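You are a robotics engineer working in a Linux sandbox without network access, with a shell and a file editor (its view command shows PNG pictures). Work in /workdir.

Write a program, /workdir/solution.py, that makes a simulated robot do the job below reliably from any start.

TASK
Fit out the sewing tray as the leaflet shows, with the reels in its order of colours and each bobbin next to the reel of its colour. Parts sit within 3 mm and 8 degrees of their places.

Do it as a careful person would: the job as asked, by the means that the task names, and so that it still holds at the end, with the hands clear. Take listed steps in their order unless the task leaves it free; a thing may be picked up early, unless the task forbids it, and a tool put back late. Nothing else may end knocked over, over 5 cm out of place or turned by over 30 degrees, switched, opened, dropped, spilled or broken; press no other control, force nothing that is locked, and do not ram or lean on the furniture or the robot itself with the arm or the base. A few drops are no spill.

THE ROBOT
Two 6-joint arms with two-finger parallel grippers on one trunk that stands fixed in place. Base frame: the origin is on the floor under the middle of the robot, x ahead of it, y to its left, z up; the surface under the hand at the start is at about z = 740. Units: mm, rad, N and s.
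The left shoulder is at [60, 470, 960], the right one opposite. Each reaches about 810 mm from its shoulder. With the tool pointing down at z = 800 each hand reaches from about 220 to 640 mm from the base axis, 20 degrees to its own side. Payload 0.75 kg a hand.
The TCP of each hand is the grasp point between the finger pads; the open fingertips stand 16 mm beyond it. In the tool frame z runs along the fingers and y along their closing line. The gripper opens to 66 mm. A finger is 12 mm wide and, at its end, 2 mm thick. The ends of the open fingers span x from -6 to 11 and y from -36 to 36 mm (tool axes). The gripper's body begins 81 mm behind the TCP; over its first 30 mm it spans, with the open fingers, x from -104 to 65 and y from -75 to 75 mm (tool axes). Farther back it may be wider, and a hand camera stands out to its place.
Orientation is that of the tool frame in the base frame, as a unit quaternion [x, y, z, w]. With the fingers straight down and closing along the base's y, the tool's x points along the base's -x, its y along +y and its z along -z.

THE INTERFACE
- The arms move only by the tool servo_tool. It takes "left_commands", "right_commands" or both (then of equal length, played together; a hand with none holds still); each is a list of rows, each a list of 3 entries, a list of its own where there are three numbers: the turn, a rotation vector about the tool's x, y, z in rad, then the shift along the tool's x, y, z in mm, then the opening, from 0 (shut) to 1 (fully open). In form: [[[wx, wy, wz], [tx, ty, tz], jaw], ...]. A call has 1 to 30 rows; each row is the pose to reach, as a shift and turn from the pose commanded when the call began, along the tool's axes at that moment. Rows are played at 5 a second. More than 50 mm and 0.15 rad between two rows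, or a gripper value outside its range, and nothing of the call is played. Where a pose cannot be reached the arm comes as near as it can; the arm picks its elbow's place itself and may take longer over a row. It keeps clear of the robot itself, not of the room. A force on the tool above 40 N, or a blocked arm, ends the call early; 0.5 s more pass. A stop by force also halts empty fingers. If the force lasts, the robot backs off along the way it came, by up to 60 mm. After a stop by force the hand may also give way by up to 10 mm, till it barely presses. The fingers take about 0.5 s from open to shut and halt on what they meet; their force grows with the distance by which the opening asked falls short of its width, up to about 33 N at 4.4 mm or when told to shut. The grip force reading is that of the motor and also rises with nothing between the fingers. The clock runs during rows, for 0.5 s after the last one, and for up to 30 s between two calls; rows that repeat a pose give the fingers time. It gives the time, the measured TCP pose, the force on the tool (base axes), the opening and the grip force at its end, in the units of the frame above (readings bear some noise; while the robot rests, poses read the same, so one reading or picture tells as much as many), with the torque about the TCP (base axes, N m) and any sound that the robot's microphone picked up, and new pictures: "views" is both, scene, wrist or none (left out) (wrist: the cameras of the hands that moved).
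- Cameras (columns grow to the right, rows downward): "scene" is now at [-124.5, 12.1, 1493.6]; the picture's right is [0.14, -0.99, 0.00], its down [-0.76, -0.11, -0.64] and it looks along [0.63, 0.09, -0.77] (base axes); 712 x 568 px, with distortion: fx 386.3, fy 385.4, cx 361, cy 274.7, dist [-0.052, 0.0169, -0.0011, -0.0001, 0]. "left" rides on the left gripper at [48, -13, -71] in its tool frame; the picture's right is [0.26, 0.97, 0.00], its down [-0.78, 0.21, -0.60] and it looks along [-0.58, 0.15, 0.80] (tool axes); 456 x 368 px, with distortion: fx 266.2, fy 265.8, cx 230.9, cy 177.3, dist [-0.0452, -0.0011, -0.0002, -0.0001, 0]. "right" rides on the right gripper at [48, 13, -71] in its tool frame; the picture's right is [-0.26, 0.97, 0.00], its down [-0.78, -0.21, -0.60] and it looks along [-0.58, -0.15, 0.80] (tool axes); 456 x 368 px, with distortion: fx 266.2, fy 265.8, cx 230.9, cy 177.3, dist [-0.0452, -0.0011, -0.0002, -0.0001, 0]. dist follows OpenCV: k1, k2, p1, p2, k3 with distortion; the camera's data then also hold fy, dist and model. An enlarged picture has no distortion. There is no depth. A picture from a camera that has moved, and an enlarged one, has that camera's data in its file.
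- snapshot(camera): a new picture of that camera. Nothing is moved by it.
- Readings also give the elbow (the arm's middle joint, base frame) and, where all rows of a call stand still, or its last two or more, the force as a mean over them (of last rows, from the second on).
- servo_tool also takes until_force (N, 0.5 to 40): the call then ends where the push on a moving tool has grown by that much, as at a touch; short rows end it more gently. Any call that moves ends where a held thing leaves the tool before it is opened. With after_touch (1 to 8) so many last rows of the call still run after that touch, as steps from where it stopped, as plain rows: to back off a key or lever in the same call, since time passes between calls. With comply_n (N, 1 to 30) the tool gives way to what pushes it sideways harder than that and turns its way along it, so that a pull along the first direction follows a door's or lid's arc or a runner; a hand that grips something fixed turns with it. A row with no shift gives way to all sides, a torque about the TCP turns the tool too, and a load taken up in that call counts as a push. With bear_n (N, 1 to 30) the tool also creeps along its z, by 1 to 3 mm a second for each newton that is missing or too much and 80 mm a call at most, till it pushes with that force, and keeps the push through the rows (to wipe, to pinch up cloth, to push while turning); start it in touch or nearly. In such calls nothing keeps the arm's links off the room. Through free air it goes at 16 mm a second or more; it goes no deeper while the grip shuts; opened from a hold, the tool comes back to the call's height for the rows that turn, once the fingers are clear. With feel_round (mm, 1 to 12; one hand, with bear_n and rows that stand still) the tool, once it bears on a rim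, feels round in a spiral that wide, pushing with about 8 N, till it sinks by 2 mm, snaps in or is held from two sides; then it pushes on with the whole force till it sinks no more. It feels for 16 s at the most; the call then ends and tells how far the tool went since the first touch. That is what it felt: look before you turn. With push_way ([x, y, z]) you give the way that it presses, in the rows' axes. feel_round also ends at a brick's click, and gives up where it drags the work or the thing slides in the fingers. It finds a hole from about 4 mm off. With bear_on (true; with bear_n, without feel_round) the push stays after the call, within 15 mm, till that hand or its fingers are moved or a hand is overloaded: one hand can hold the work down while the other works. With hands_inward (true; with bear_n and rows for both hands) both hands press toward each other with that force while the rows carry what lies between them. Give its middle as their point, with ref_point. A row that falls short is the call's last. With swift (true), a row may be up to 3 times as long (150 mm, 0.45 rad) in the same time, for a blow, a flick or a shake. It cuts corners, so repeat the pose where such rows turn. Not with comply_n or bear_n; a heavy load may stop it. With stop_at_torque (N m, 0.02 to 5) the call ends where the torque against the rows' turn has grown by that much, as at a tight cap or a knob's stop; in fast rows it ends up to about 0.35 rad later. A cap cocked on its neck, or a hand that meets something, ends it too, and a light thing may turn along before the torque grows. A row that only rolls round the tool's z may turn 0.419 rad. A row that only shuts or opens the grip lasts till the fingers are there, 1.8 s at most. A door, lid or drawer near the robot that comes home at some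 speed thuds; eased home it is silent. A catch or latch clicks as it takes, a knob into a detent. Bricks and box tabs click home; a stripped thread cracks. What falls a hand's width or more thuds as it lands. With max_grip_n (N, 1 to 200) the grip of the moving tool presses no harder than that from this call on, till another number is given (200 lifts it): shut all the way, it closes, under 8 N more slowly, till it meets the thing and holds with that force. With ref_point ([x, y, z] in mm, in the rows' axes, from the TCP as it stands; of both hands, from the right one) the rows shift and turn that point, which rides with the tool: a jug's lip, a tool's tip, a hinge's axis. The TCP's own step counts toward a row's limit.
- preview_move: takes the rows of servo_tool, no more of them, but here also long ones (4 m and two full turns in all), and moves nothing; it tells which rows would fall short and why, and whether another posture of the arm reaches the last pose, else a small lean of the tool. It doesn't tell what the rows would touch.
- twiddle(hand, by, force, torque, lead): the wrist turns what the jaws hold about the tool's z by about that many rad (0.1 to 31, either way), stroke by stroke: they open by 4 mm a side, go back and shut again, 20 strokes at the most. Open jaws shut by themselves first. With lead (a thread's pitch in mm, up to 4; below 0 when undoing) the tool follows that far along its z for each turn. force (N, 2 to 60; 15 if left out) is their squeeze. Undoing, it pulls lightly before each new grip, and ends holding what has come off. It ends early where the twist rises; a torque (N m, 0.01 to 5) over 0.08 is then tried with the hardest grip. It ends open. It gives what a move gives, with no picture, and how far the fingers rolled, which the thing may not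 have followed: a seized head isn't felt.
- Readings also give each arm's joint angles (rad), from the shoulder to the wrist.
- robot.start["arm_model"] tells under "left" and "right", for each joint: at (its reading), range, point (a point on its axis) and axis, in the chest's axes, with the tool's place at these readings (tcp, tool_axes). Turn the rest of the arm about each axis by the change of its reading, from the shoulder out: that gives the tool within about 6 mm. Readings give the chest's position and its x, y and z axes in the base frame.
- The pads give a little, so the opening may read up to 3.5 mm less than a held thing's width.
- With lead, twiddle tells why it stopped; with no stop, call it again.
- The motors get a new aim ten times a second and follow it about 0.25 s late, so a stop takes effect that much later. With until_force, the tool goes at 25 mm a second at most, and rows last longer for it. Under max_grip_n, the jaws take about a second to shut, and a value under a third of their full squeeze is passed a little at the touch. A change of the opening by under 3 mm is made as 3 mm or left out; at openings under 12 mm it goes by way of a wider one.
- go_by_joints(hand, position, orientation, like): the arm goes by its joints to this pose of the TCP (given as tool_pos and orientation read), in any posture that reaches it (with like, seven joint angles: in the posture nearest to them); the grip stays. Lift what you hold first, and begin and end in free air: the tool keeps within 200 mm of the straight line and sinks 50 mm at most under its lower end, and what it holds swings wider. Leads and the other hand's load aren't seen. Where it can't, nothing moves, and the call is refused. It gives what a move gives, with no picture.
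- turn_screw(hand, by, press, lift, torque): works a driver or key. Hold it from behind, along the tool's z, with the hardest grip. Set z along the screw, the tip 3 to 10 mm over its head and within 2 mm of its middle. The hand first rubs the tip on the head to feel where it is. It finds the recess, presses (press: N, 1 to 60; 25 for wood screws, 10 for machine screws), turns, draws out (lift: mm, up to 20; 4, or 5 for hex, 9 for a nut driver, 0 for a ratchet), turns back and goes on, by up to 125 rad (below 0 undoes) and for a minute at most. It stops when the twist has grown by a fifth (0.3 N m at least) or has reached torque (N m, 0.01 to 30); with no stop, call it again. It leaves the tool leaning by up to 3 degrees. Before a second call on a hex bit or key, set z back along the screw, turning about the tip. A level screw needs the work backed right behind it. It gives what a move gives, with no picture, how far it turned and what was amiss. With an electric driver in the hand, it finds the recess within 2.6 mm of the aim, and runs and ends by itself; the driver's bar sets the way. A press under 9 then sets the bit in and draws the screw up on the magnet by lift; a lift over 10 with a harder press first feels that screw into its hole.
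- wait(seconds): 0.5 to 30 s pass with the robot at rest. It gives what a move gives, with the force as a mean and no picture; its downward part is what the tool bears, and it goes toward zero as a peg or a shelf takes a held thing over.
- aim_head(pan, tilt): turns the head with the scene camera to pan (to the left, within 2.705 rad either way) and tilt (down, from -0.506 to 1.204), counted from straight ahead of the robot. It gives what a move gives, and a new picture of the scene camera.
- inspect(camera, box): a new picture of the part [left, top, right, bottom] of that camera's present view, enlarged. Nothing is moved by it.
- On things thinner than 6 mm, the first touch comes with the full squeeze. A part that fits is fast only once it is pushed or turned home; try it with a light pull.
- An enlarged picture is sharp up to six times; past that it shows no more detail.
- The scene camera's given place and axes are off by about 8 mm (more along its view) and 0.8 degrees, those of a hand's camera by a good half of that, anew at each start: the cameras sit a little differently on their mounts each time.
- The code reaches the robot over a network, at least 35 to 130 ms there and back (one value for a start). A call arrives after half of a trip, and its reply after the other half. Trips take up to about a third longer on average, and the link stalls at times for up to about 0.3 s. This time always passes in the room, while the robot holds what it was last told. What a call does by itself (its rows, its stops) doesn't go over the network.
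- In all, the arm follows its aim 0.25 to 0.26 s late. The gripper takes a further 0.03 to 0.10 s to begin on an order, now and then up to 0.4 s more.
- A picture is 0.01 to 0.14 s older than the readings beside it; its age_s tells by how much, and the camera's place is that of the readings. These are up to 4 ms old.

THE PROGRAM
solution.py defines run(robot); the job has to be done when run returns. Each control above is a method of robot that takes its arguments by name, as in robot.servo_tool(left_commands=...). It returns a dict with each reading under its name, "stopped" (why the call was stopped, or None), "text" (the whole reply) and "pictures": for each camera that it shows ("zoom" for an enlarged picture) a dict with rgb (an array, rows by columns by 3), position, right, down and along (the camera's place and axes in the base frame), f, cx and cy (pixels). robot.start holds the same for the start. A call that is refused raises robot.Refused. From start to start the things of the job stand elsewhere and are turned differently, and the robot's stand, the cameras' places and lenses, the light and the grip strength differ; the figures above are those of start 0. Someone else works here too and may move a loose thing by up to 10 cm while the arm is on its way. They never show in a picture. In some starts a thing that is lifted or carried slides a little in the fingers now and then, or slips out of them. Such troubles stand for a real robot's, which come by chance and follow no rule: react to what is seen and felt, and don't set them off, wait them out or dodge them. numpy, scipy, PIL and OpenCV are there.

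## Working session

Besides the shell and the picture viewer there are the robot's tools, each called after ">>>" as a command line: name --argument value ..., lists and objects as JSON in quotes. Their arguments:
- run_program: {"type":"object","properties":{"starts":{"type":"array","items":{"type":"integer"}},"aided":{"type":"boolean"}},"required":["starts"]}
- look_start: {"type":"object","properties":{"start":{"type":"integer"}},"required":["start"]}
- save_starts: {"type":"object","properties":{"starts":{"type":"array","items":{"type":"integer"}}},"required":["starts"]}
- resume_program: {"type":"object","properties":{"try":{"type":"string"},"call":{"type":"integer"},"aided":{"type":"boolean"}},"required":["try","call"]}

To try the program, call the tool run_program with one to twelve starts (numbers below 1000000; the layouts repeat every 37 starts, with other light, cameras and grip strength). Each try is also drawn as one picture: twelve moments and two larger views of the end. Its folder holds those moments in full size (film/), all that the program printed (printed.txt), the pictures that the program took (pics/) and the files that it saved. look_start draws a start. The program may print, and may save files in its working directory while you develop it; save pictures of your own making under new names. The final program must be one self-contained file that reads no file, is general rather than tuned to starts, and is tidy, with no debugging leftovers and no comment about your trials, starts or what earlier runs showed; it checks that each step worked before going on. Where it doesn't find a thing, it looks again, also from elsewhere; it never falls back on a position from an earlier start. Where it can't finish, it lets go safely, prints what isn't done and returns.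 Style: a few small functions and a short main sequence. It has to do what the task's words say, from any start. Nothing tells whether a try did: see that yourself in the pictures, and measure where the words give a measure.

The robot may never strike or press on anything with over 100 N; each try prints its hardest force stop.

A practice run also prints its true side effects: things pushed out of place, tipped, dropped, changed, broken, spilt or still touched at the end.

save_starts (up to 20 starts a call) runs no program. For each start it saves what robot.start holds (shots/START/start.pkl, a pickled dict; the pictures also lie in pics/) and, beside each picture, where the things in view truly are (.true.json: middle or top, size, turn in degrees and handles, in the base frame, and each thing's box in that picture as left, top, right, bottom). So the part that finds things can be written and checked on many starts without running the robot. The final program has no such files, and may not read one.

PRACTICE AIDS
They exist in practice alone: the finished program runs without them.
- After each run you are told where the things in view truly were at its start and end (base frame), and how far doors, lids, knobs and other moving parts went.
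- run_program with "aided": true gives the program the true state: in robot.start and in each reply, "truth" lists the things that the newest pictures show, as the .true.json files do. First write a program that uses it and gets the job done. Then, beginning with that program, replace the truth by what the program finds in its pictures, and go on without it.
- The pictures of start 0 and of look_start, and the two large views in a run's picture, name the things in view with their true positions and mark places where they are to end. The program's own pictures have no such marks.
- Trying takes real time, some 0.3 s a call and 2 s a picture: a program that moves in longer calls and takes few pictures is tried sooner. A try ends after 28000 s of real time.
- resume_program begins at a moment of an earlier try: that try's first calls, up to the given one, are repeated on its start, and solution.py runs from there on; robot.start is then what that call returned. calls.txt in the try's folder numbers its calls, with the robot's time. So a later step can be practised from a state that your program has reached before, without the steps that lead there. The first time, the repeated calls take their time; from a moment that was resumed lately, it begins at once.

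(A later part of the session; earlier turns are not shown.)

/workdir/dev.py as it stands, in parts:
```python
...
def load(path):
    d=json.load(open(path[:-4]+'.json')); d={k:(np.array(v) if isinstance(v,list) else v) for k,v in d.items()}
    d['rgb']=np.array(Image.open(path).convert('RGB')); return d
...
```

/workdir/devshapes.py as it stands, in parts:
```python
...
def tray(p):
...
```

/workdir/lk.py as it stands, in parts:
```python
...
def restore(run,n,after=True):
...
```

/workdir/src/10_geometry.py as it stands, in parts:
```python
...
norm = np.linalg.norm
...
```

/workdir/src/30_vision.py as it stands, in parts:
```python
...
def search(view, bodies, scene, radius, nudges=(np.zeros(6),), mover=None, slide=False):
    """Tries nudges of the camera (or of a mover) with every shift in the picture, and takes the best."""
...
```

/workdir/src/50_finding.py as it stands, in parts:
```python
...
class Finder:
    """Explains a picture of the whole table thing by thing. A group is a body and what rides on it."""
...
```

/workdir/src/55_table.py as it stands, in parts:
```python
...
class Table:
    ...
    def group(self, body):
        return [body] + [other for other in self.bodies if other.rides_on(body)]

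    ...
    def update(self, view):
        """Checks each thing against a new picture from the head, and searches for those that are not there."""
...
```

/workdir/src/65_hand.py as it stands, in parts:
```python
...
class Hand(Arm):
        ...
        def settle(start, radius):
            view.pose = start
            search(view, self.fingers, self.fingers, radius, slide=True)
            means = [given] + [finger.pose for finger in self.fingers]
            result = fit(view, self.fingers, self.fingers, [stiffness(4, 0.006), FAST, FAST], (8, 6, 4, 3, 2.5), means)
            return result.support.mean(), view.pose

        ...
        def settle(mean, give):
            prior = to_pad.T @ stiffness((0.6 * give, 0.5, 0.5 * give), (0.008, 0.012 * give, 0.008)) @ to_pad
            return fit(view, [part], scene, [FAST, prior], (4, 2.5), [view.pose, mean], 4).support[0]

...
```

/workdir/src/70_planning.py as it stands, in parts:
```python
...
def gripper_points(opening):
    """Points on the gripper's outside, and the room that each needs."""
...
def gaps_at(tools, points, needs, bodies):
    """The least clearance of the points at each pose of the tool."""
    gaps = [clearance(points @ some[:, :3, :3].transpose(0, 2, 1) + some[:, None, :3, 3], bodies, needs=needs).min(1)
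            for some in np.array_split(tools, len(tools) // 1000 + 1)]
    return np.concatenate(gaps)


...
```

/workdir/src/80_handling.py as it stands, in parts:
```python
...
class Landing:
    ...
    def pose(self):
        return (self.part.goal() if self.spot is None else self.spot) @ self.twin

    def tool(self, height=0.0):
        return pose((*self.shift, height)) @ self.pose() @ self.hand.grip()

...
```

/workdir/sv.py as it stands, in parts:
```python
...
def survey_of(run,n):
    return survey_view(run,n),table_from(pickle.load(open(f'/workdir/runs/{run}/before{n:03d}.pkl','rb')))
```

```bash
cd /workdir && cat src/30_vision.py
```

```text
# ---------------------------------------------------------------- fitting models to pictures

class View:
    """A picture without distortion, and the pose of the camera that took it."""

    def __init__(self, picture, at=None):
        self.pose = camera_pose(picture) if at is None else at
        self.show(picture)

    def show(self, picture):
        self.f, self.middle = float(picture['f']), np.array([picture['cx'], picture['cy']]) - 0.5
        self.rgb = np.asarray(picture['rgb'], np.float32)
        self.size = np.array(self.rgb.shape[1::-1])
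        if picture.get('dist') is not None:
            self.rgb = self.undistorted(picture)
        self.gain, self.glare, self.kept = np.ones(3), {}, {}

    def undistorted(self, picture):
        (cx, cy), f = self.middle, self.f
        lens = np.array([[f, 0, cx], [0, picture.get('fy', f), cy], [0, 0, 1]])
        ideal = np.array([[f, 0, cx], [0, f, cy], [0, 0, 1]])
        maps = cv2.initUndistortRectifyMap(lens, np.array(picture['dist'], float), None, ideal,
                                           tuple(map(int, self.size)), cv2.CV_32FC1)
        return cv2.remap(self.rgb, *maps, cv2.INTER_CUBIC, borderMode=cv2.BORDER_REPLICATE)

    def project(self, points):
        p = apply(inverse(self.pose), points)
        return self.middle + self.f * p[..., :2] / np.maximum(p[..., 2:], 1)

    def rays(self, pixels):
        flat = (np.asarray(pixels, float) - self.middle) / self.f
        return unit(np.concatenate([flat, np.ones_like(flat[..., :1])], -1)) @ self.pose[:3, :3].T

    def on_level(self, pixels, z):
        rays = self.rays(pixels)
        return self.pose[:3, 3] + rays * (z - self.pose[2, 3]) / rays[..., 2:]

    def shows(self, pixels, margin=3):
        return np.all((pixels > margin) & (pixels < self.size - 1 - margin), axis=-1)

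    def softened(self, blur):
        """The blurred picture and its tones."""
        key = blur, *self.gain
        if key not in self.kept:
            soft = cv2.GaussianBlur(self.rgb, (0, 0), blur)
            self.kept[key] = soft, tones(soft / self.gain.astype(np.float32))

    def expects(self, colours):
        """The tones that these colours have in the picture."""
        return tones(np.minimum(colours, 255 / self.gain))


def tones(rgb):
    """Colour relative to the table's, with little weight on brightness."""
    level = np.log((np.maximum(rgb, 0) + 14) / (COLOURS['table'] + 14).astype(np.float32))
    return (level - 0.2 * (level[..., :1] + level[..., 1:2] + level[..., 2:])).astype(np.float32)


def camera_pose(picture):
    axes = np.array([picture['right'], picture['down'], picture['along']], float).T
    return pose(picture['position'], Rotation.from_matrix(axes).as_rotvec())


def sample(image, pixels):
    """The image's values at an n x m array of pixels."""
    return cv2.remap(image, pixels.astype(np.float32), None, cv2.INTER_LINEAR, borderMode=cv2.BORDER_CONSTANT)


def cast(view, pixels, bodies):
    """What the model shows at these pixels: depth, colour, and which body (-1 for the table)."""
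    eye, rays = view.pose[:3, 3], view.rays(pixels)
    depth = np.where(rays[:, 2] < -0.01, (TABLE - 0.3 - eye[2]) / np.minimum(rays[:, 2], -0.01), 1e5)
    colour, rise = np.tile(COLOURS['table'], (len(rays), 1)), np.ones(len(rays))
    which = np.full(len(rays), -1)
    for i, body in enumerate(bodies):
        local_eye, local = apply(inverse(body.pose), eye), rays @ body.pose[:3, :3]
        near = rays_near(body.low, body.high, local_eye, local)
        for solid in body.solids if len(near) else ():
            some = near[rays_near(solid.low, solid.high, local_eye, local[near])]
            if len(some):
                t, normals, _ = solid.hit(local_eye, local[some])
                first = t < depth[some]
                some = some[first]
                depth[some], which[some], colour[some] = t[first], i, COLOURS[solid.colour]
                rise[some] = normals[first] @ body.pose[2, :3]
    glare = np.array([view.glare.get(body, 0) for body in bodies] + [0])[which] * rise.clip(0)
    return depth, colour * (0.6 + 0.4 * rise.clip(-0.3, 1))[:, None] + glare[:, None], which


@dataclass
class Edges:
    """Points on the visible edges of some bodies, each in the frame of its body."""
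    owner: np.ndarray
    points: np.ndarray
    tangents: np.ndarray
    change: np.ndarray = None
    tone: np.ndarray = None
    weight: np.ndarray = None

    def only(self, keep):
        return Edges(*(None if a is None else a[keep] for a in vars(self).values()))

    def placed(self, view, bodies):
        """The points in the base frame, their pixels, and the edges' normals in the picture."""
        poses = np.array([body.pose for body in bodies])[self.owner]
        world = np.einsum('nij,nj->ni', poses[:, :3, :3], self.points) + poses[:, :3, 3]
        pixels = view.project(world)
        along = unit(view.project(world + 0.1 * np.einsum('nij,nj->ni', poses[:, :3, :3], self.tangents)) - pixels)
        return world, pixels, along[:, ::-1] * (1, -1)


def visible_edges(view, bodies, scene, spacing=7.0):
    """The edges of the bodies that the scene leaves in sight, with the change of colour across them."""
    eye, parts = view.pose[:3, 3], []
    for i, body in enumerate(bodies):
        step = spacing * max(norm(body.centre() - eye), 60) / view.f
        local_eye = apply(inverse(body.pose), eye)
        parts += [(np.full(len(p), i), p, t) for s in body.solids for p, t in s.edges(local_eye, step)]
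    edges = Edges(*map(np.concatenate, zip(*parts)))
    world, pixels, _ = edges.placed(view, bodies)
    edges = edges.only(view.shows(pixels) & ((world - eye) @ view.pose[:3, 2] > 20))
    world, pixels, _ = edges.placed(view, bodies)
    edges = edges.only(cast(view, pixels, scene)[0] > norm(world - eye, axis=1) - 0.8)
    world, pixels, normals = edges.placed(view, bodies)
    sides = pixels + np.array([-2.4, -0.4, 0.4, 2.4])[:, None, None] * normals
    depth, colour, which = cast(view, sides.reshape(-1, 2), scene)
    depth, tone, which = depth.reshape(4, -1), view.expects(colour).reshape(4, -1, 3), which.reshape(4, -1)
    edges.change, edges.tone = tone[2] - tone[1], (tone[2] + tone[1]) / 2
    strength = norm(edges.change, axis=1)
    clutter = norm(tone[0] - tone[1], axis=1) + norm(tone[3] - tone[2], axis=1)
    edges.weight = (strength / (0.12 + strength + 2 * clutter)) ** 2
    own = np.array([scene.index(body) for body in bodies])[edges.owner]
    foreign = ((which != own) & (depth < norm(world - eye, axis=1) - 6)).any(0)
    return edges.only((strength > 0.1) & ~foreign & (which[1:3] == own).any(0))


def dot(a, b):
    return np.einsum('...i,...i->...', a, b)


def likeness(view, edges, pixels, normals, blur):
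    """How well the colours on both sides of n x m pixels agree with those of each edge, from 0 to 1."""
    before, after = (sample(view.softened(blur)[1], pixels + k * (0.8 + blur) * normals[:, None]) for k in (-1, 1))
    change, expected, tone = after - before, edges.change[:, None], edges.tone[:, None]
    along, off = np.maximum(dot(change, expected), 0), (before + after) / 2 - tone
    size, slack = dot(expected, expected), 0.15 + 0.3 * dot(tone, tone)
    return along ** 2 / (size * dot(change, change) + 1e-9) * np.tanh(4 * along / size) / (1 + (dot(off, off) / slack) ** 2)


def best_shift(view, edges, bodies, radius):
    """The shift of the whole model in the picture that fits best, and its score."""
    step = max(1.0, radius / 14)
    line = np.arange(-radius, radius + 0.1, step)
    shifts = np.stack(np.meshgrid(line, line), -1).reshape(-1, 2)
    edges = edges.only(slice(None, None, max(1, len(edges.owner) // 200)))
    _, pixels, normals = edges.placed(view, bodies)
    found = likeness(view, edges, pixels[:, None] + shifts, normals, round(0.8 * step))
    scores = edges.weight @ found / edges.weight.sum()
    scores *= 1 - 0.1 * (norm(shifts, axis=1) / radius) ** 2
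    return shifts[scores.argmax()], scores.max()


def search(view, bodies, scene, radius, nudges=(np.zeros(6),), mover=None, slide=False):
    """Tries nudges of the camera (or of a mover) with every shift in the picture, and takes the best."""
    edges, mover = visible_edges(view, bodies, scene), mover or view
    if len(edges.owner) < 8:
        return 0.0
    first, found = mover.pose, []
    for nudge in nudges:
        mover.pose = stepped(first, nudge)
        found.append((*best_shift(view, edges, bodies, radius), mover.pose))
    shift, score, mover.pose = max(found, key=lambda f: f[1])
    depth = np.median((edges.placed(view, bodies)[0] - view.pose[:3, 3]) @ view.pose[:3, 2])
    if mover is not view:
        mover.pose = pose(view.pose[:3, :2] @ shift * depth / view.f) @ mover.pose
    elif slide:
        view.pose = view.pose @ pose(np.r_[-shift * depth / view.f, 0])
    else:
        view.pose = view.pose @ pose(turn=np.r_[shift[1], -shift[0], 0] / view.f)
    return score


def best_pose(view, body, scene, poses, blur=1.5):
    """The one of many nearby poses at which the body's edges fit the picture best."""
    edges = visible_edges(view, [body], scene)
    if len(edges.owner) < 8:
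        return body.pose
    edges = edges.only(slice(None, None, max(1, len(edges.owner) // 80)))
    pixels = view.project(np.einsum('kij,nj->nki', poses[:, :3, :3], edges.points) + poses[:, :3, 3])
    return poses[(edges.weight @ likeness(view, edges, pixels, edges.placed(view, [body])[2], blur)).argmax()]


def edge_offsets(view, edges, pixels, normals, radius):
    """How far along its normal each edge lies in the picture, and how clearly."""
    line = np.arange(-np.ceil(radius) - 1.5, np.ceil(radius) + 2)
    across = pixels[:, None] + line[:, None] * normals[:, None]
    slope = norm(np.diff(sample(view.softened(0.7)[0], across), axis=1), axis=2)
    before, here, after = slope[:, :-2], slope[:, 1:-1], slope[:, 2:]
    places = line[1:-2] + 0.5
    clear = likeness(view, edges, pixels[:, None] + places[:, None] * normals[:, None], normals, 0.7)
    clear *= (here >= before) & (here > after)
    at = np.arange(len(slope)), (clear * here ** 0.3 * np.exp(-0.6 * (places / radius) ** 2)).argmax(1)
    between = 0.5 * (before[at] - after[at]) / np.minimum(before[at] - 2 * here[at] + after[at], -1e-9)
    return places[at[1]] + between.clip(-1, 1), (3 * clear[at] - 0.3).clip(0, 1)


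def edge_jacobian(view, edges, bodies, world, normals):
    """How each edge moves along its normal with the twists of the camera and of the bodies."""
    p = apply(inverse(view.pose), world)
    slope = np.c_[normals, -(normals * p[:, :2]).sum(1) / p[:, 2]] * (view.f / p[:, 2:])
    rows = np.zeros((len(p), len(bodies) + 1, 6))
    rows[:, 0] = -np.c_[slope, np.cross(p, slope)]
    axes = np.array([body.pose[:3, :3] for body in bodies])[edges.owner]
    local = np.einsum('ni,nij->nj', slope @ view.pose[:3, :3].T, axes)
    rows[np.arange(len(p)), edges.owner + 1] = np.c_[local, np.cross(edges.points, local)]
    return rows.reshape(len(p), -1)


def stiffness(shift, turn):
    """The inverse covariance of a twist from its spreads; a spread of 0 holds it fast."""
    spreads = np.r_[np.broadcast_to(shift, 3), np.broadcast_to(turn, 3)]
    return np.diag(1 / np.maximum(spreads, [1e-3] * 3 + [1e-5] * 3) ** 2)


FAST = stiffness(0, 0)


@dataclass
class Fit:
    """For each body the share of its edges that were found and their number; what is known of the camera."""
    support: np.ndarray
    count: np.ndarray
    camera: np.ndarray
    knowledge: list


def fit(view, bodies, scene, priors, radii=(8, 4, 2.5), means=None, spacing=7.0):
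    """Moves the camera and the bodies till their edges lie on the picture's; priors lists the camera first."""
    movers = [view] + bodies
    means = means or [mover.pose.copy() for mover in movers]
    prior = np.zeros((6 * len(movers),) * 2)
    for i, block in enumerate(priors):
        prior[6 * i:6 * i + 6, 6 * i:6 * i + 6] = block
    for radius in radii:
        edges = visible_edges(view, bodies, scene, spacing)
        if len(edges.owner) < 4:
            return Fit(np.zeros(len(bodies)), np.zeros(len(bodies)), priors[0], priors[1:])
        for scale in (0.5 * radius, 0.3 * radius, 0.22 * radius):
            world, pixels, normals = edges.placed(view, bodies)
            offsets, clear = edge_offsets(view, edges, pixels, normals, radius)
            rows = edge_jacobian(view, edges, bodies, world, normals)
            drift = np.concatenate([twist(inverse(m) @ mover.pose) for m, mover in zip(means, movers)])
            step = np.zeros(len(drift))
            for widening in (2, 1.4, 1, 1):
                weights = edges.weight * clear / (1 + ((offsets - rows @ step) / (scale * widening)) ** 2) ** 2
                weighted = rows.T * weights / (0.5 + scale) ** 2
                knowledge = weighted @ rows + prior
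                step = np.linalg.solve(knowledge, weighted @ offsets - prior @ drift)
            for mover, at in zip(movers, [stepped(m.pose, s) for m, s in zip(movers, step.reshape(-1, 6))]):
                mover.pose = at
    agree = edges.weight * clear * (np.abs(offsets - rows @ step) < 1.2)
    count = np.bincount(edges.owner, edges.weight, len(bodies))
    spread = np.linalg.inv(knowledge)
    blocks = [np.linalg.inv(spread[i:i + 6, i:i + 6]) for i in range(0, len(spread), 6)]
    return Fit(np.bincount(edges.owner, agree, len(bodies)) / (count + 1e-9), count, blocks[0], blocks[1:])


def presence(view, body, scene):
    """From -1 to 1, how much better the picture's colours fit the scene with this body than without it."""
    pixels = view.project(body.corners())
    pixels = np.stack(np.meshgrid(*np.linspace(pixels.min(0), pixels.max(0), 60).T), -1).reshape(-1, 2)
    _, there, which = cast(view, pixels, scene)
    own = (which == scene.index(body)) & view.shows(pixels)
    if own.sum() < 12:
        return 0.0
    seen = sample(view.softened(0.7)[1], pixels[None, own])[0]
    there, gone = view.expects(there[own]), view.expects(cast(view, pixels[own], [b for b in scene if b is not body])[1])
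    return (norm(seen - gone, axis=1) - norm(seen - there, axis=1)).sum() / (norm(there - gone, axis=1).sum() + 10)


def match_light(view, scene):
    """Takes the picture's brightness and colour cast from the model's surfaces, and how much glare pales each body."""
    grid = np.stack(np.meshgrid(*(np.linspace(0.05, 0.95, n // 8) * n for n in view.size)), -1)
    depth, colour, which = cast(view, grid.reshape(-1, 2), scene)
    seen, lit = sample(view.rgb, grid).reshape(-1, 3), (colour.max(1) > 60) & (depth < np.percentile(depth, 75))
    view.gain = np.median(seen[lit] / colour[lit], axis=0).clip(0.2, 3)
    excess = np.median(seen / view.gain - colour, axis=1)
    view.glare = {scene[i]: np.clip(np.median(excess[which == i]) - 8, 0, 70) for i in np.unique(which[which >= 0])}
```

```bash
cd /workdir && cat src/50_finding.py; cat lk.py; cat sv.py; python3 - <<'E'
import pickle
L=pickle.load(open('runs/029_start59/calls.pkl','rb'))
for i in range(667,674):
    n,k,r=L[i]; c=k.get('right_commands'); print(i+1,n,c and (len(c),round(c[-1][2]*66,1)),r.get('right_width'),r.get('right_tool_pos'))
E
```

```text
# ---------------------------------------------------------------- finding things with the head camera

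def panorama(robot, pan, tilt, f=1250):
    """One sharp picture of the table, joined from enlarged pieces of the head camera's view."""
    whole = View(robot.aim_head(pan=pan, tilt=tilt)['pictures']['scene'])
    view, piece = copy.copy(whole), whole.size * whole.f / f - 4
    view.f, view.size, view.middle = f, whole.size * (3, 2), whole.size * (1.5, 1) - (0, 0.03 * f)

    def warped(image, source, flags=cv2.INTER_LINEAR):
        zoom = f / source.f
        return cv2.warpAffine(image, np.c_[np.eye(2) * zoom, view.middle - zoom * source.middle],
                              tuple(map(int, view.size)), flags=flags)

    coarse = warped(whole.rgb, whole)
    view.rgb = coarse.copy()
    for place in itertools.product((-1, 0, 1), (-0.5, 0.5)):
        centre = whole.middle + piece * place + (0, 0.03 * whole.f)
        frame = [int(edge) for edge in np.r_[centre - piece / 2 - 2, centre + piece / 2 + 3]]
        tile = View(robot.inspect(camera='scene', box=frame)['pictures']['zoom'])
        inside = warped(np.ones(tile.rgb.shape[:2], np.float32), tile) > 0.999
        sharp = warped(tile.rgb, tile)[inside]
        view.rgb[inside] = sharp * coarse[inside].mean(0, float) / sharp.mean(0, float)
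    return view


def shrunk(view, factor):
    small = copy.copy(view)
    small.size, small.f, small.middle = view.size // factor, view.f / factor, (view.middle + 0.5) / factor - 0.5
    width, height = small.size
    small.rgb = cv2.resize(view.rgb[:height * factor, :width * factor], (width, height), interpolation=cv2.INTER_AREA)
    small.kept = {}
    return small


def window_of(view, bodies):
    """The corners of the part of the picture that the bodies can cover."""
    pixels = view.project(np.concatenate([body.corners() for body in bodies]))
    return np.floor(pixels.min(0)).astype(int), np.ceil(pixels.max(0)).astype(int) + 1


def sketch(view, bodies, low, high):
    """The tones that the model has in a part of the picture, and which body is seen there."""
    grid = np.stack(np.meshgrid(*map(np.arange, low, high)), -1)
    _, colour, which = cast(view, grid.reshape(-1, 2), bodies)
    return view.expects(colour).reshape(*grid.shape[:2], 3), which.reshape(grid.shape[:2])


def cut(image, low, high):
    """A part of an image; what lies outside it is zero."""
    shift = np.array([[1, 0, -low[0]], [0, 1, -low[1]]], float)
    return cv2.warpAffine(image, shift, tuple(map(int, high - low)), flags=cv2.INTER_NEAREST)


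def turned(T, angle, about):
    """A pose turned about the vertical through a point."""
    return pose(about, (0, 0, angle)) @ pose(-np.asarray(about)) @ T


def on_table(body, shift, turn):
    """The stiffness of a body that can only slide and turn about the vertical."""
    axes = np.kron(np.eye(2), body.pose[:3, :3])
    return axes.T @ stiffness((shift, shift, 0), (0, 0, turn)) @ axes


class Finder:
    """Explains a picture of the whole table thing by thing. A group is a body and what rides on it."""

    def __init__(self, view):
        self.view, self.known = view, []
        grid = np.stack(np.meshgrid(np.linspace(270, 700, 30), np.linspace(-500, 500, 60), TABLE), -1)
        view.gain = np.median(sample(view.rgb, view.project(grid[:, :, 0])), (0, 1)) / COLOURS['table']
        self.levels = {factor: shrunk(view, factor) for factor in (2, 4, 8)}
        self.seen = {factor: tones(level.rgb / view.gain) for factor, level in self.levels.items()}
        self.unexplained = {factor: dot(seen, seen) for factor, seen in self.seen.items()}

    def keep_to_table(self):
        """Takes all that lies beyond the table's edges as explained; gives points on the table's outline."""
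        bare = cv2.erode((norm(self.seen[8], axis=2) < 0.2).astype(np.uint8), np.ones((3, 3)))
        patches = cv2.findContours(bare, cv2.RETR_EXTERNAL, cv2.CHAIN_APPROX_SIMPLE)[0]
        outline = np.concatenate([patch for patch in patches if cv2.contourArea(patch) > 1500])
        top = cv2.fillConvexPoly(np.zeros(bare.shape, np.float32), cv2.convexHull(outline), 1)
        for image in self.unexplained.values():
            image *= cv2.resize(top, image.shape[::-1])
        return self.levels[8].on_level(outline[:, 0], TABLE)[:, :2]

    def accept(self, group):
        self.known += group
        for (factor, level), body in itertools.product(self.levels.items(), group):
            low, high = (corner.clip(0, level.size) for corner in window_of(level, [body]))
            if (high > low).all():
                expected, _ = sketch(level, self.known, low, high)
                window = np.s_[low[1]:high[1], low[0]:high[0]]
                left = self.seen[factor][window] - expected
                self.unexplained[factor][window] = np.minimum(self.unexplained[factor][window], dot(left, left))

    def guesses(self, group, rests, spots):
        """The poses near some spots at which the group's colours would explain most, best first."""
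        body, found = group[0], []
        factor = 8 if body.reach > 60 else 4 if body.reach > 20 else 2
        level = self.levels[factor]
        for spot, rest in itertools.product(spots, rests):
            body.pose = upright(*spot) @ rest
            centre, (low, high) = body.centre(), window_of(level, group)
            around = level.project(centre + 70 * np.array([(1, 1, 0), (-1, 1, 0), (1, -1, 0), (-1, -1, 0)]))
            reach = np.abs(around - level.project(centre)).max(0).astype(int)
            there, free = (cut(image[factor], low - reach, high + reach) for image in (self.seen, self.unexplained))
            if (free > 0.1).sum() < 0.08 * np.prod(high - low):
                continue
            expected, which = sketch(level, group, low, high)
            mask, energy = (which >= 0).astype(np.float32), (expected ** 2).sum() + 1e-6
            misfit = (cv2.matchTemplate(dot(there, there), mask, cv2.TM_CCORR) + energy
                      - 2 * cv2.matchTemplate(there, expected, cv2.TM_CCORR))
            score = (np.minimum(cv2.matchTemplate(free, mask, cv2.TM_CCORR), energy) - misfit) / energy
            shift = np.unravel_index(score.argmax(), score.shape)[::-1] - reach
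            found.append((score.max(), pose(level.on_level(level.project(centre) + shift, centre[2]) - centre) @ body.pose))
        chosen = []
        for score, at in sorted(found, key=lambda f: -f[0]):
            if score > -0.1 and sum(norm(apply(at, body.middle) - apply(c, body.middle)) < 15 for c in chosen) < 2:
                chosen.append(at)
        return chosen

    def likeness(self, group, others):
        """How well the colours fit where the group stands, from 0 to 1."""
        factor = 4 if group[0].reach > 60 else 2
        low, high = window_of(self.levels[factor], group)
        expected, which = sketch(self.levels[factor], group + others, low, high)
        own = (which >= 0) & (which < len(group))
        off = (cut(self.seen[factor], low, high) - expected)[own]
        return max(0, 1 - (off ** 2).sum() / ((expected[own] ** 2).sum() + 1e-6)) * own.any()

    def settle(self, group, at):
        """Fits the group near a guess; gives its merit and pose."""
        body, scene = group[0], group + self.known
        body.pose = at
        search(self.levels[2], [body], scene, 7, mover=body)
        centre = body.centre()
        body.pose = pose(self.view.on_level(self.view.project(centre), apply(at, body.middle)[2]) - centre) @ body.pose
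        radii = (10, 6, 4, 3) if body.reach > 35 else (5, 3)
        result = fit(self.view, [body], scene, [FAST, on_table(body, 12, 0.1)], radii)
        return result.support[0] * np.sqrt(self.likeness(group, self.known)), body.pose

    def merit(self, body, scene, freedom):
        """How well a body is seen where it is thought to be."""
        known = body.local
        support = fit(self.view, [body], scene, [FAST, freedom], (3, 2.5)).support[0]
        merit, body.local = support * np.sqrt(self.likeness([body], [b for b in scene if b is not body])), known
        return merit

    def find(self, group, rests, spots, turns=1, enough=0.6):
        """Searches the table for a group, trying so many turns of each guess; gives the best merit and pose."""
        best = 0, None
        for guess in self.guesses(group, rests, spots)[:8]:
            centre = apply(guess, group[0].middle)
            tries = [self.settle(group, turned(guess, 2 * np.pi * i / turns, centre)) for i in range(turns)]
            best = max([best] + tries, key=lambda f: f[0])
            if best[0] > enough:
                break
        return best

    def place(self, group, rests, spots, turns=1, enough=0.6):
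        """Finds a group and takes it as explained."""
        merit, at = self.find(group, rests, spots, turns, enough)
        if merit < 0.5 * enough:
            raise Trouble(f'the {group[0].name} is not to be seen')
        group[0].pose = at
        self.accept(group)
"""lk.py RUN n1 n2 ... : overlays of saved looks (n = after, -n = before, rn = raw)"""
from core import *
import sys
def restore(run,n,after=True):
    s0,s1=pickle.load(open(f'/workdir/runs/{run}/look{n:03d}.pkl','rb')); s=s1 if after else s0
    pic=dict(s0['pic']); pic['rgb']=cv2.imdecode(pic['rgb'],1)
    T=Table.__new__(Table); T.tray,T.rack,T.leaflet=Body('tray',tray_solids()),Body('rack',rack_solids()),Body('leaflet',leaflet_solids()); T.tape=Body('tape',[box((-10,10),(-500,500),(0,0.05),'tape')])
    T.parts=sum(make_steps(T.tray,THREADS),[])
    T.backdrop=[T.leaflet,T.tape,Body('beyond',[box((-300,220),(-900,900),(0,.05),'finger')],upright(0,0))]; T.sides=np.array([(-1,0,230.),(0,1,-600),(0,-1,-600)])
    T.bodies=[T.tray,T.rack]+T.backdrop+T.parts; pool=list(T.bodies); B=[]
    for name,at in zip(s['names'],s['poses']):
        b=next(b for b in pool if b.name==name); pool.remove(b); b.pose=at; B.append(b)
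    for b,c in zip(B,s['carriers']):
        if c is not None: b.ride(B[c])
    h=Hand.__new__(Hand); h.side,h.q,h.width,h.errors,h.spread,h.mount,h.picture,h.taken=s['side'],s['q'],s['width'],s['errors'].copy(),s['spread'].copy(),s['mount'],pic,s['taken']
    h.view=View(pic,s['view']); h.fingers=[Body('finger',finger_solids(k),np.eye(4)) for k in(-1,1)]; h.show_fingers(); h.held=None
    if s['held']: h.held=B[s['held']]; h.held.ride(h.view); h.held.home=h.taken
    return h,T
if __name__=='__main__':
    ims=[]
    for a in sys.argv[2:]:
        h,T=restore(sys.argv[1],abs(int(a.strip('r'))),a[0]!='-'); sc=h.expose(T)
        im=overlay(h.view,[b for b in sc if b not in T.backdrop],sc,2) if a[0]!='r' else cv2.resize((h.view.rgb/h.view.gain.mean()*1.15).clip(0,255).astype(np.uint8),None,fx=2,fy=2,interpolation=cv2.INTER_CUBIC)
        cv2.putText(im,a,(5,25),0,0.9,(255,255,0),2); ims.append(im)
    n=len(ims); sheet(ims,2 if n<=4 else 3,size=(800,650) if n<=2 else (700,565) if n<=4 else (600,485))
"""restore a saved survey: (view, table before update)"""
from core import *
def table_from(s):
    T=Table.__new__(Table); T.tray,T.rack,T.leaflet=Body('tray',tray_solids()),Body('rack',rack_solids()),Body('leaflet',leaflet_solids()); T.tape=Body('tape',[box((-10,10),(-500,500),(0,0.05),'tape')])
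    T.parts=sum(make_steps(T.tray,THREADS),[])
    T.backdrop=[T.leaflet,T.tape,Body('beyond',[box((-300,220),(-900,900),(0,.05),'finger')],upright(0,0))]; T.sides=np.array([(-1,0,230.),(0,1,-600),(0,-1,-600)])
    T.bodies=[T.tray,T.rack]+T.backdrop+T.parts; pool=list(T.bodies); B=[]
    for name,at,lost in zip(s['names'],s['poses'],s['lost']):
        b=next(b for b in pool if b.name==name); pool.remove(b); b.pose=at; b.lost=lost; B.append(b)
    for b,c in zip(B,s['carriers']):
        if c is not None: b.ride(B[c])
    T.head_error=s['camera']; T.pulls=0; return T
def survey_view(run,n):
    f,middle,at=pickle.load(open(f'/workdir/runs/{run}/survey{n:03d}.pkl','rb'))
    rgb=cv2.imread(f'/workdir/runs/{run}/survey{n:03d}.jpg')[...,::-1]
    return View(dict(rgb=rgb,f=f,cx=middle[0]+.5,cy=middle[1]+.5),at)
def survey_of(run,n):
    return survey_view(run,n),table_from(pickle.load(open(f'/workdir/runs/{run}/before{n:03d}.pkl','rb')))
668 servo_tool (5, 0.0) 52.1 [490.6, -188.5, 789.8]
669 snapshot None None None
670 servo_tool (3, 56.6) 56.4 [491.0, -188.5, 789.6]
671 snapshot None None None
672 servo_tool (14, 56.6) 56.4 [491.9, -187.9, 866.4]
673 snapshot None None None
674 servo_tool (21, 30.4) 30.4 [467.4, -172.7, 856.7]
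```

```bash
cd /workdir && export OMP_NUM_THREADS=1; python3 lk.py 029_start59 r262 263 264 r264
```

```text
(no output)
```

View /workdir/v/a.png

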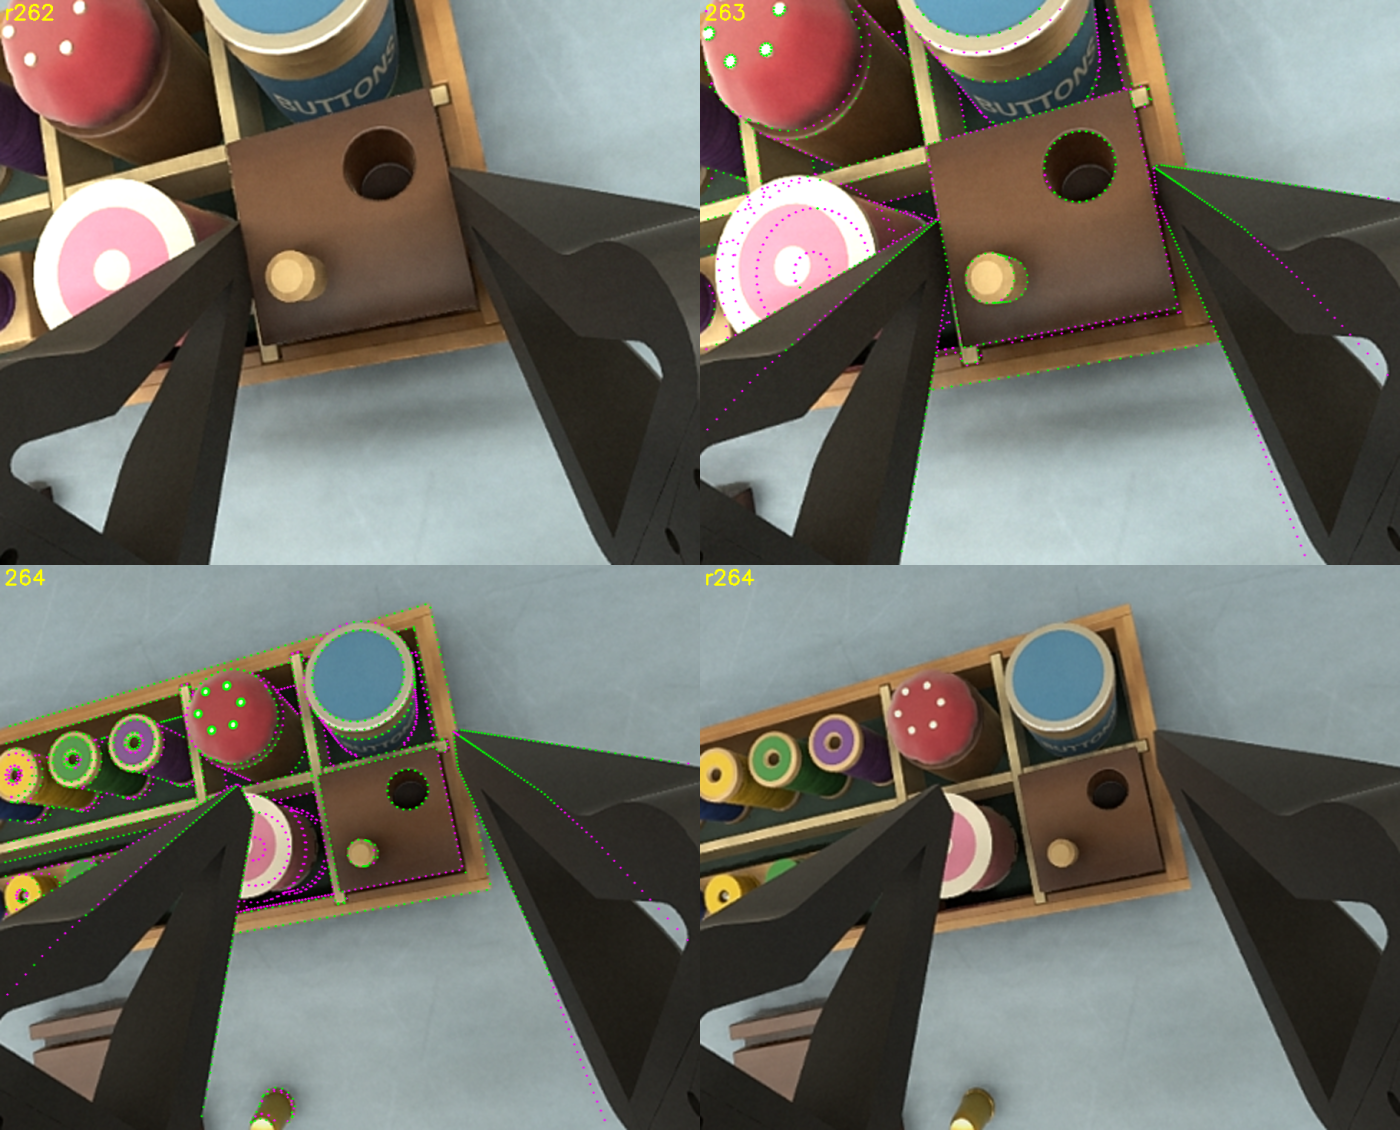

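```bash
cd /workdir && export OMP_NUM_THREADS=1; cat > t66.py <<'E'
"""gap of the fingers to the tubs when the block is released, and how far they moved"""
from lk import *
import glob,re
for d in sorted(glob.glob('runs/02[459]_start*')):
    L=open(d+'/trace.txt').read().split('\n'); run=d.split('/')[1]
    idx=[i for i,l in enumerate(L) if 'RELEASED block' in l and 'True' in l]
    for i in idx:
        ns=[int(re.search(r'look (\d+)',l).group(1)) for l in L[i-22:i] if ' look ' in l]
        tilt=[l for l in L[:i] if 'PLAN' in l][-1].split()[6]
        h0,T0=restore(run,ns[-4],True); h,T=restore(run,ns[-2],True); h2,T2=restore(run,ns[-1],True); out=[]
        for name in ('canister','ribbon'):
            b0,b,b2=(next(p for p in t.parts if p.name==name) for t in (T0,T,T2)); b.pose=T.tray.pose@b0.local
            g=gaps_at(h.tool()[None],*gripper_points(h.width),[b])[0]
            s=re.search(name[:3]+name[0]+r':([\d.]+)',L[i-1])
            out.append('%s gap %.1f moved %.1f sup %s'%(name,g,norm((b2.local-b0.local)[:3,3]),s and s.group(1)))
        print(run,'tilt',tilt,'w',h.width,' | '.join(out))
E
python3 t66.py
```

```text
024_start40 tilt 10 w 56.4 canister gap 0.3 moved 4.2 sup 0.82 | ribbon gap 20.0 moved 0.1 sup 0.96
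024_start43 tilt -25 w 56.2 canister gap 20.0 moved 0.1 sup 0.67 | ribbon gap 1.7 moved 0.2 sup 0.83
024_start46 tilt -25 w 56.4 canister gap 20.0 moved 0.2 sup 0.71 | ribbon gap 1.3 moved 1.4 sup 0.88
024_start53 tilt -25 w 58.3 canister gap 20.0 moved 0.1 sup 0.72 | ribbon gap 0.5 moved 0.1 sup 0.90
024_start58 tilt -10 w 56.3 canister gap 20.0 moved 0.1 sup 0.55 | ribbon gap 2.0 moved 0.3 sup 0.80
024_start64 tilt -30 w 56.3 canister gap 19.4 moved 0.2 sup 0.64 | ribbon gap 2.1 moved 0.1 sup 0.87
024_start70 tilt -20 w 56.2 canister gap 20.0 moved 0.2 sup 0.58 | ribbon gap 0.7 moved 1.6 sup 0.87
024_start73 tilt 45 w 56.4 canister gap 3.4 moved 2.0 sup 0.76 | ribbon gap 7.4 moved 0.2 sup 1.00
025_start101 tilt -35 w 56.4 canister gap 15.6 moved 0.1 sup 0.69 | ribbon gap 1.7 moved 0.6 sup 0.84
025_start110 tilt -30 w 56.2 canister gap 1.5 moved 2.8 sup 0.57 | ribbon gap 20.0 moved 0.1 sup 0.92
025_start64 tilt -25 w 56.3 canister gap 20.0 moved 0.1 sup 0.66 | ribbon gap -0.0 moved 1.5 sup 0.88
025_start77 tilt -20 w 56.3 canister gap 20.0 moved 0.1 sup 0.65 | ribbon gap 1.6 moved 1.1 sup 0.84
025_start88 tilt -30 w 56.3 canister gap 20.0 moved 0.1 sup 0.63 | ribbon gap 4.6 moved 0.2 sup 0.36
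025_start92 tilt -25 w 56.3 canister gap 0.3 moved 3.9 sup 0.76 | ribbon gap 20.0 moved 0.0 sup 0.87
029_start47 tilt -25 w 56.4 canister gap 20.0 moved 0.1 sup 0.67 | ribbon gap 1.5 moved 0.9 sup 0.86
029_start49 tilt -25 w 56.2 canister gap 1.5 moved 4.0 sup 0.79 | ribbon gap 20.0 moved 0.2 sup 0.89
029_start50 tilt 20 w 56.3 canister gap 20.0 moved 0.6 sup 0.85 | ribbon gap 0.8 moved 2.8 sup 0.78
029_start52 tilt -20 w 56.3 canister gap 0.9 moved 2.5 sup 0.73 | ribbon gap 20.0 moved 0.1 sup 0.68
029_start54 tilt 45 w 56.6 canister gap 1.3 moved 2.8 sup 0.80 | ribbon gap 20.0 moved 0.9 sup 0.92
029_start56 tilt -25 w 56.3 canister gap 20.0 moved 0.1 sup 0.70 | ribbon gap 0.6 moved 2.9 sup 0.82
029_start57 tilt -30 w 58.4 canister gap 20.0 moved 0.1 sup 0.71 | ribbon gap 2.6 moved 0.2 sup 0.86
029_start59 tilt -40 w 56.4 canister gap 20.0 moved 0.1 sup 0.80 | ribbon gap -0.3 moved 0.1 sup 0.04
029_start60 tilt -30 w 56.3 canister gap 20.0 moved 0.2 sup 0.77 | ribbon gap 1.3 moved 1.0 sup 0.82
029_start61 tilt -25 w 56.3 canister gap 20.0 moved 0.1 sup 0.73 | ribbon gap 1.4 moved 0.6 sup 0.88
029_start62 tilt -25 w 56.3 canister gap 20.0 moved 0.1 sup 0.74 | ribbon gap 1.0 moved 2.1 sup 0.87
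029_start63 tilt -30 w 56.2 canister gap 20.0 moved 0.1 sup 0.77 | ribbon gap 1.0 moved 1.9 sup 0.78
```

```bash
cd /workdir && export OMP_NUM_THREADS=1; cat > t67.py <<'E'
"""head camera's measure of the seated tubs against the hand camera's"""
from sv import *
import glob,re
for d in sorted(glob.glob('runs/029_start*')):
    run=d.split('/')[1]; n=int(sorted(glob.glob(d+'/before*.pkl'))[-1][-7:-4]); v,T=survey_of(run,n); T.update(v); out=[]
    F=Finder(v)
    for p in T.steps[5] if hasattr(T,'steps') else T.parts[14:17]:
        k=p.local; F.known=[b for b in T.bodies if b is not p]; m,at=F.settle([p],p.pose); e=(p.local-p.seat)[:2,3]; p.local=k
        out.append('%s m%.2f head %s hand %s'%(p.name[:3],m,e.round(1),(k-p.seat)[:2,3].round(1)))
    print(run[4:],' | '.join(out))
E
python3 t67.py; grep -n "def clearance" -A18 src/20_solids.py; cat t24.py
```

```text
start47 pin m0.83 head [-0.2 -0.4] hand [-1.1 -1.1] | can m0.62 head [-0.6 -0. ] hand [-0.9 -0.3] | rib m0.78 head [-1.2 -0.1] hand [-1. -0.]
start49 pin m0.84 head [-0.1  0.1] hand [ 0.3 -0.5] | can m0.58 head [-1.   1.4] hand [-0.2  1. ] | rib m0.74 head [-0.4 -0.9] hand [ 0.6 -0.7]
start50 pin m0.83 head [-0.8  1. ] hand [-0.7  0.5] | can m0.58 head [-0.2  0.6] hand [-0.2  0.4] | rib m0.76 head [0.  0.1] hand [0.2 0.1]
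start52 pin m0.82 head [-0.3 -0.1] hand [-0.7 -0.9] | can m0.59 head [-1.1  0.5] hand [-1.   0.1] | rib m0.78 head [-0.2 -0.6] hand [ 0.1 -0.6]
start54 pin m0.83 head [-0.9  1.1] hand [-1.6 -0.4] | can m0.61 head [0.6 1.1] hand [0.5 0.7] | rib m0.75 head [-0.1  0.4] hand [0.1 0.2]
start56 pin m0.83 head [-0.4  0.9] hand [-1.   0.3] | can m0.64 head [-0.5  0.1] hand [-0.7 -0.1] | rib m0.75 head [-1.2 -0.3] hand [-1.1 -0.1]
start57 pin m0.80 head [-0.5  0.9] hand [-0.6  0.1] | can m0.59 head [-1.1 -0. ] hand [-0.7 -0.5] | rib m0.75 head [-0.6 -0.7] hand [-0.2 -0.5]
start59 pin m0.76 head [-0.3  1.4] hand [-1.   0.6] | can m0.58 head [-0.5  0. ] hand [-0.4 -0.3] | rib m0.80 head [-5.   2.3] hand [ 0.8 -0.4]
start60 pin m0.83 head [0.2 0.8] hand [-0.5  0.1] | can m0.62 head [-1.2  0.3] hand [-1.2  0.1] | rib m0.78 head [-1.  -0.1] hand [-0.5  0.1]
start61 pin m0.83 head [-0.2 -0.3] hand [-0.6 -1.1] | can m0.59 head [ 0.1 -0.3] hand [ 0.1 -0.6] | rib m0.78 head [-1.2  0. ] hand [-0.9  0.3]
start62 pin m0.82 head [-0.8  0.8] hand [-0.7 -0. ] | can m0.66 head [0.  1.4] hand [0.1 0.9] | rib m0.76 head [0.  0.9] hand [0.2 0.8]
start63 pin m0.83 head [-0.2  0.8] hand [-0.5  0.1] | can m0.65 head [-0.3  1.2] hand [-0.2  0.9] | rib m0.76 head [-2.1  0.5] hand [-1.9  0.7]
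157:def clearance(points, bodies, far=20, needs=0.0):
158-    """How much more room than it needs each point has from the table and the bodies, exact up to the given distance."""
159-    flat, needs = points.reshape(-1, 3), np.broadcast_to(needs, points.shape[:-1]).ravel()
160-    gaps = np.minimum(flat[:, 2] - TABLE - needs, far)
161-    for body in bodies:
162-        corners, berth = body.corners(), body.berth()
163-        near = np.flatnonzero(flat[:, 2] < corners[:, 2].max() + far * berth)
164-        near = near[((flat[near] > corners.min(0) - far * berth) & (flat[near] < corners.max(0) + far * berth)).all(1)]
165-        local = apply(inverse(body.pose), flat[near])
166-        for solid in body.solids if len(near) else ():
167-            gaps[near] = np.minimum(gaps[near], (solid.distance(local) - needs[near]) / berth)
168-    return gaps.reshape(points.shape[:-1])
from core import *
import sys,core
class R: pass
def mk(s):
    r=R(); r.start=pickle.load(open(f'shots/{s}/start.pkl','rb')); return [Hand(r,h) for h in SIDE]
def table(s):
    W=pickle.load(open('v/tables2.pkl','rb'))
    for t in W.values(): t.pulls=0
    if s in W: return W[s]
    T=W[0]; tr=truth(s); tp=lambda t,z=0: upright(*t['centre'][:2],740+z,np.radians(t['yaw']))
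    T.tray.pose=tp(tr[0]); T.rack.pose=tp(tr[3]); T.parts[8].pose=tp(tr[4]); T.leaflet.pose=upright(max(tr[0]['centre'][0]+150,700),0)@pose(turn=(0,.51,0))
    for p,t in zip(T.parts[3:8],[t for t in tr if 'reel' in t['name']]): p.pose=tp(t)
    for p,t in zip(T.parts[9:14],[t for t in tr if 'wound' in t['name']]): p.pose=tp(t)
    for i,p in enumerate(T.parts[14:]): p.pose=upright(300+90*(i%3),-450-90*(i//3))
    return T
for s in map(int,sys.argv[1:]):
    H=mk(s); T=table(s); o=[]; t0=time.time(); n=0
    while (p:=next_part(H,T)):
        if any(q.due() for q in T.parts[:T.parts.index(p)]): o.append('^')
        d=wanted_pull(H,T,p)
        if d:
            hand,grip=plan_pull(H,T); o.append('PULL%d(%s %s %.0f/%.0f)'%(d,p.name,hand.side[0],np.degrees(np.arcsin(-grip[2,0])),apply(grip,PAD)[0])); T.pulls+=1; T.tray.pose=pose((-d,0,0))@T.tray.pose; continue
        for k in range(4):
            try: hand,grip,spot=plan(H,T,p)
            except Trouble as e: o.append(p.name+' FAIL'); break
            tilt=np.degrees(np.arcsin(-grip[2,0])); n+=1
            if tilt>52 or spot is not None and (p.long or k) or abs(apply(grip,PAD)[0])>60: o.append(f'{p.name[:3]}{p.name.split()[-1][0]}:{hand.side[0]}{tilt:+.0f}/{apply(grip,PAD)[0]:.0f}'+('' if spot is None else '@'))
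            if spot is None: break
            p.ride(None); p.pose=spot
        p.ride(None); p.pose=p.goal(); p.ride(p.base)
    print(s,n,'%ds'%(time.time()-t0),' '.join(o),flush=True)
```

```bash
cd /workdir && export OMP_NUM_THREADS=1; ls runs/029_start57/survey*.jpg; sed -n 1,21p runs/029_start57/trace.txt | cut -c1-420; grep -n "PLAN\|TROUBLE\|moved \(red\|blue\|yel\|pin\)" runs/029_start57/trace.txt | sed -n 14,40p | cut -c1-170; python3 - <<'E'
import cv2,glob
f=sorted(glob.glob('runs/029_start57/survey*.jpg'))[0]
im=cv2.imread(f); print(im.shape); cv2.imwrite('v/a.png',im[150:850,300:1850])
E
```

```text
runs/029_start57/survey001.jpg
runs/029_start57/survey002.jpg
runs/029_start57/survey003.jpg
runs/029_start57/survey051.jpg
runs/029_start57/survey052.jpg
runs/029_start57/survey053.jpg
runs/029_start57/survey054.jpg
runs/029_start57/survey055.jpg
runs/029_start57/survey056.jpg
runs/029_start57/survey081.jpg
runs/029_start57/survey090.jpg
runs/029_start57/survey270.jpg
[9 18s] survey 1
[16 77s] survey 2
[16 94s] UPDATE lond:0.80 rair:0.51 shod:0.86 shod:0.83 blob:0.91 pinp:0.86 canc:0.83 ribr:0.82 neec:0.61 blur:0.81 grer:0.81 thit:0.81 redb:0.93 yelb:0.92 greb:0.90 purb:0.90
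[16 94s]    moved tray 503.4 20.8 740.0 | 0 0 -1550 -> 502.9 24.3 740.0 | -0 0 -1550 
[16 94s]    moved rack 359.8 39.6 740.0 | -0 0 -1566 -> 359.7 43.2 740.0 | -0 0 -1566 
[16 94s]    moved red reel 0.0 0.0 0.0 | 0 0 0 -> 606.0 -319.2 753.4 | -998 1330 998 
[16 94s]    moved blue bobbin 0.0 0.0 0.0 | 0 0 0 -> 631.6 90.7 750.1 | 1202 1214 -1202 
[23 115s] survey 3
[23 143s] UPDATE lond:0.79 rair:0.15 shod:0.83 shod:0.78 blob:0.92 pinp:0.89 canc:0.86 ribr:0.81 neec:0.62 redr:0.00 blur:0.75 grer:0.82 thit:0.80 redb:0.94 blub:0.01 yelb:0.20 greb:0.91 purb:0.91 rair:p0.58 redr:p-0.74 blub:p-0.78 yelb:p0.52
[23 143s]    moved tray 502.9 24.3 740.0 | -0 0 -1550 -> 502.0 17.3 740.0 | -0 0 -1550 
[23 143s]    moved rack 359.7 43.2 740.0 | -0 0 -1566 -> 358.5 36.1 740.0 | -0 0 -1567 
[23 143s]    moved red reel 606.0 -319.2 753.4 | -998 1330 998 -> 609.9 -326.6 753.4 | -1205 1212 1205 
[23 143s]    moved rail 331.9 354.5 740.0 | -0 0 1284 -> 330.5 350.9 740.0 | -0 0 1284 
[23 143s]    moved blue bobbin 631.6 90.7 750.1 | 1202 1214 -1202 -> 632.4 69.1 740.0 | -0 -0 0 
[23 143s]    moved yellow bobbin 334.4 222.4 740.0 | 0 -0 -0 -> 333.1 218.8 740.0 | -0 -0 0 
[25 161s]   look 4 l corr -13.4 5.5 0.2 | -46 21 55 trat:0.86 racr:0.41 lond:0.88 shod:0.92 blur:0.83 grer:0.86 greb:0.45 thit:0.29
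[27 167s]   look 5 l corr 0.1 -0.2 0.9 | -3 0 2 trat:0.83 racr:0.58 lond:0.75 shod:0.85 shod:0.70 blur:0.80 blob:0.94 thit:0.60
[31 182s]   look 6 l corr -0.0 -0.2 0.6 | -3 -1 0 trat:0.85 racr:0.34 lond:0.89 shod:0.93 shod:0.64 blur:0.83 yelb:0.95 greb:1.00 purb:0.27 thit:0.31 neec:0.84
[35 196s]   look 7 r corr -1.7 -12.6 -1.4 | -0 3 69 trat:0.86 racr:0.67 lond:0.87 shod:0.96 ribr:0.93
[37 202s]   look 8 r corr 0.0 -0.5 0.1 | -3 -5 1 trat:0.79 racr:0.77 lond:0.81 shod:0.97 shod:1.00 blob:0.73 thit:0.68 neec:0.85
[41 212s]   look 9 r corr 0.6 -1.1 0.1 | 12 5 2 trat:0.90 racr:0.64 lond:0.86 shod:0.90 shod:0.76 canc:0.84 blob:0.93
153:[176 652s]    moved blue bobbin 633.8 87.5 750.1 | 1023 1317 -1023 -> 0.0 0.0 0.0 | 0 0 0 LOST
154:[176 652s]    moved yellow bobbin 334.4 218.6 740.0 | 0 0 -0 -> 334.3 225.5 740.0 | -0 -0 0 
165:[183 756s]    moved red reel 607.1 -319.8 753.4 | -1012 1323 1012 -> 753.9 -34.4 753.4 | 1398 1075 -1398 
166:[183 756s]    moved blue reel 628.5 78.0 740.0 | -0 0 -0 -> 627.7 71.2 740.0 | -0 -0 0 
169:[183 756s]    moved yellow bobbin 334.3 225.5 740.0 | -0 -0 0 -> 333.2 218.7 740.0 | -0 -0 -0 
176:[183 756s] TROUBLE no grip reaches it
181:[190 800s]    moved red reel 753.9 -34.4 753.4 | 1398 1075 -1398 -> 0.0 0.0 0.0 | 0 0 0 LOST
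183:[190 800s]    moved blue bobbin 0.0 0.0 0.0 | 0 0 0 -> 633.5 77.7 740.0 | -0 0 -0 
188:[197 879s]    moved red reel 0.0 0.0 0.0 | 0 0 0 -> 606.8 -319.5 753.4 | -995 1332 995 
189:[197 879s]    moved blue reel 627.7 71.2 740.0 | -0 -0 0 -> 628.5 78.1 740.0 | -0 0 0 
191:[197 879s]    moved blue bobbin 633.5 77.7 740.0 | -0 0 -0 -> 0.0 0.0 0.0 | 0 0 0 LOST
192:[197 879s]    moved yellow bobbin 333.2 218.7 740.0 | -0 -0 -0 -> 334.3 225.8 740.0 | -0 -0 0 
203:[204 974s]    moved red reel 606.8 -319.5 753.4 | -995 1332 995 -> 617.6 -288.3 753.4 | 1580 917 -1580 
204:[204 974s]    moved blue reel 628.5 78.1 740.0 | -0 0 0 -> 627.8 71.2 740.0 | -0 0 -0 
207:[204 974s]    moved yellow bobbin 334.3 225.8 740.0 | -0 -0 0 -> 333.2 218.8 740.0 | 0 -0 -0 
214:[204 974s] PLAN blue reel left tilt -30 cost 0.2 grip [-0.    0.   35.44] from [627.77  71.18 740.  ] 
244:[232 1056s] PLAN green reel left tilt -20 cost 0.3 grip [ 0.   -0.   35.07] from [609.71 180.45 740.  ] 
280:[264 1150s] TROUBLE no grip reaches it
285:[273 1188s]    moved red reel 617.6 -288.3 753.4 | 1580 917 -1580 -> 651.1 388.3 740.0 | -0 0 0 
286:[273 1188s]    moved yellow reel 0.0 0.0 0.0 | 0 0 0 -> 715.5 404.9 740.0 | -0 -0 0 
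289:[273 1188s]    moved blue bobbin 0.0 0.0 0.0 | 0 0 0 -> 501.0 349.5 740.0 | -0 -0 -0 
296:[291 1245s] PLAN yellow reel left tilt -20 cost 0.1 grip [ 0.    0.   35.07] from [715.53 404.9  740.  ] 
301:[298 1262s] TROUBLE it is not where it should be
304:[308 1285s]    moved yellow reel 715.9 404.5 740.0 | -0 0 0 -> 702.7 344.8 740.0 | -0 -0 0 
305:[308 1286s] PLAN yellow reel left tilt 20 cost 0.1 grip [ 0.    0.   35.07] from [702.74 344.78 740.  ] 
338:[337 1367s] PLAN purple reel left tilt -25 cost 0.1 grip [-0.    0.   35.28] from [709.17 254.47 740.  ] 
368:[366 1446s] PLAN red reel left tilt -10 cost 0.2 grip [ 0.   -0.   34.48] from [651.11 388.01 740.  ] 
(1136, 2136, 3)
```

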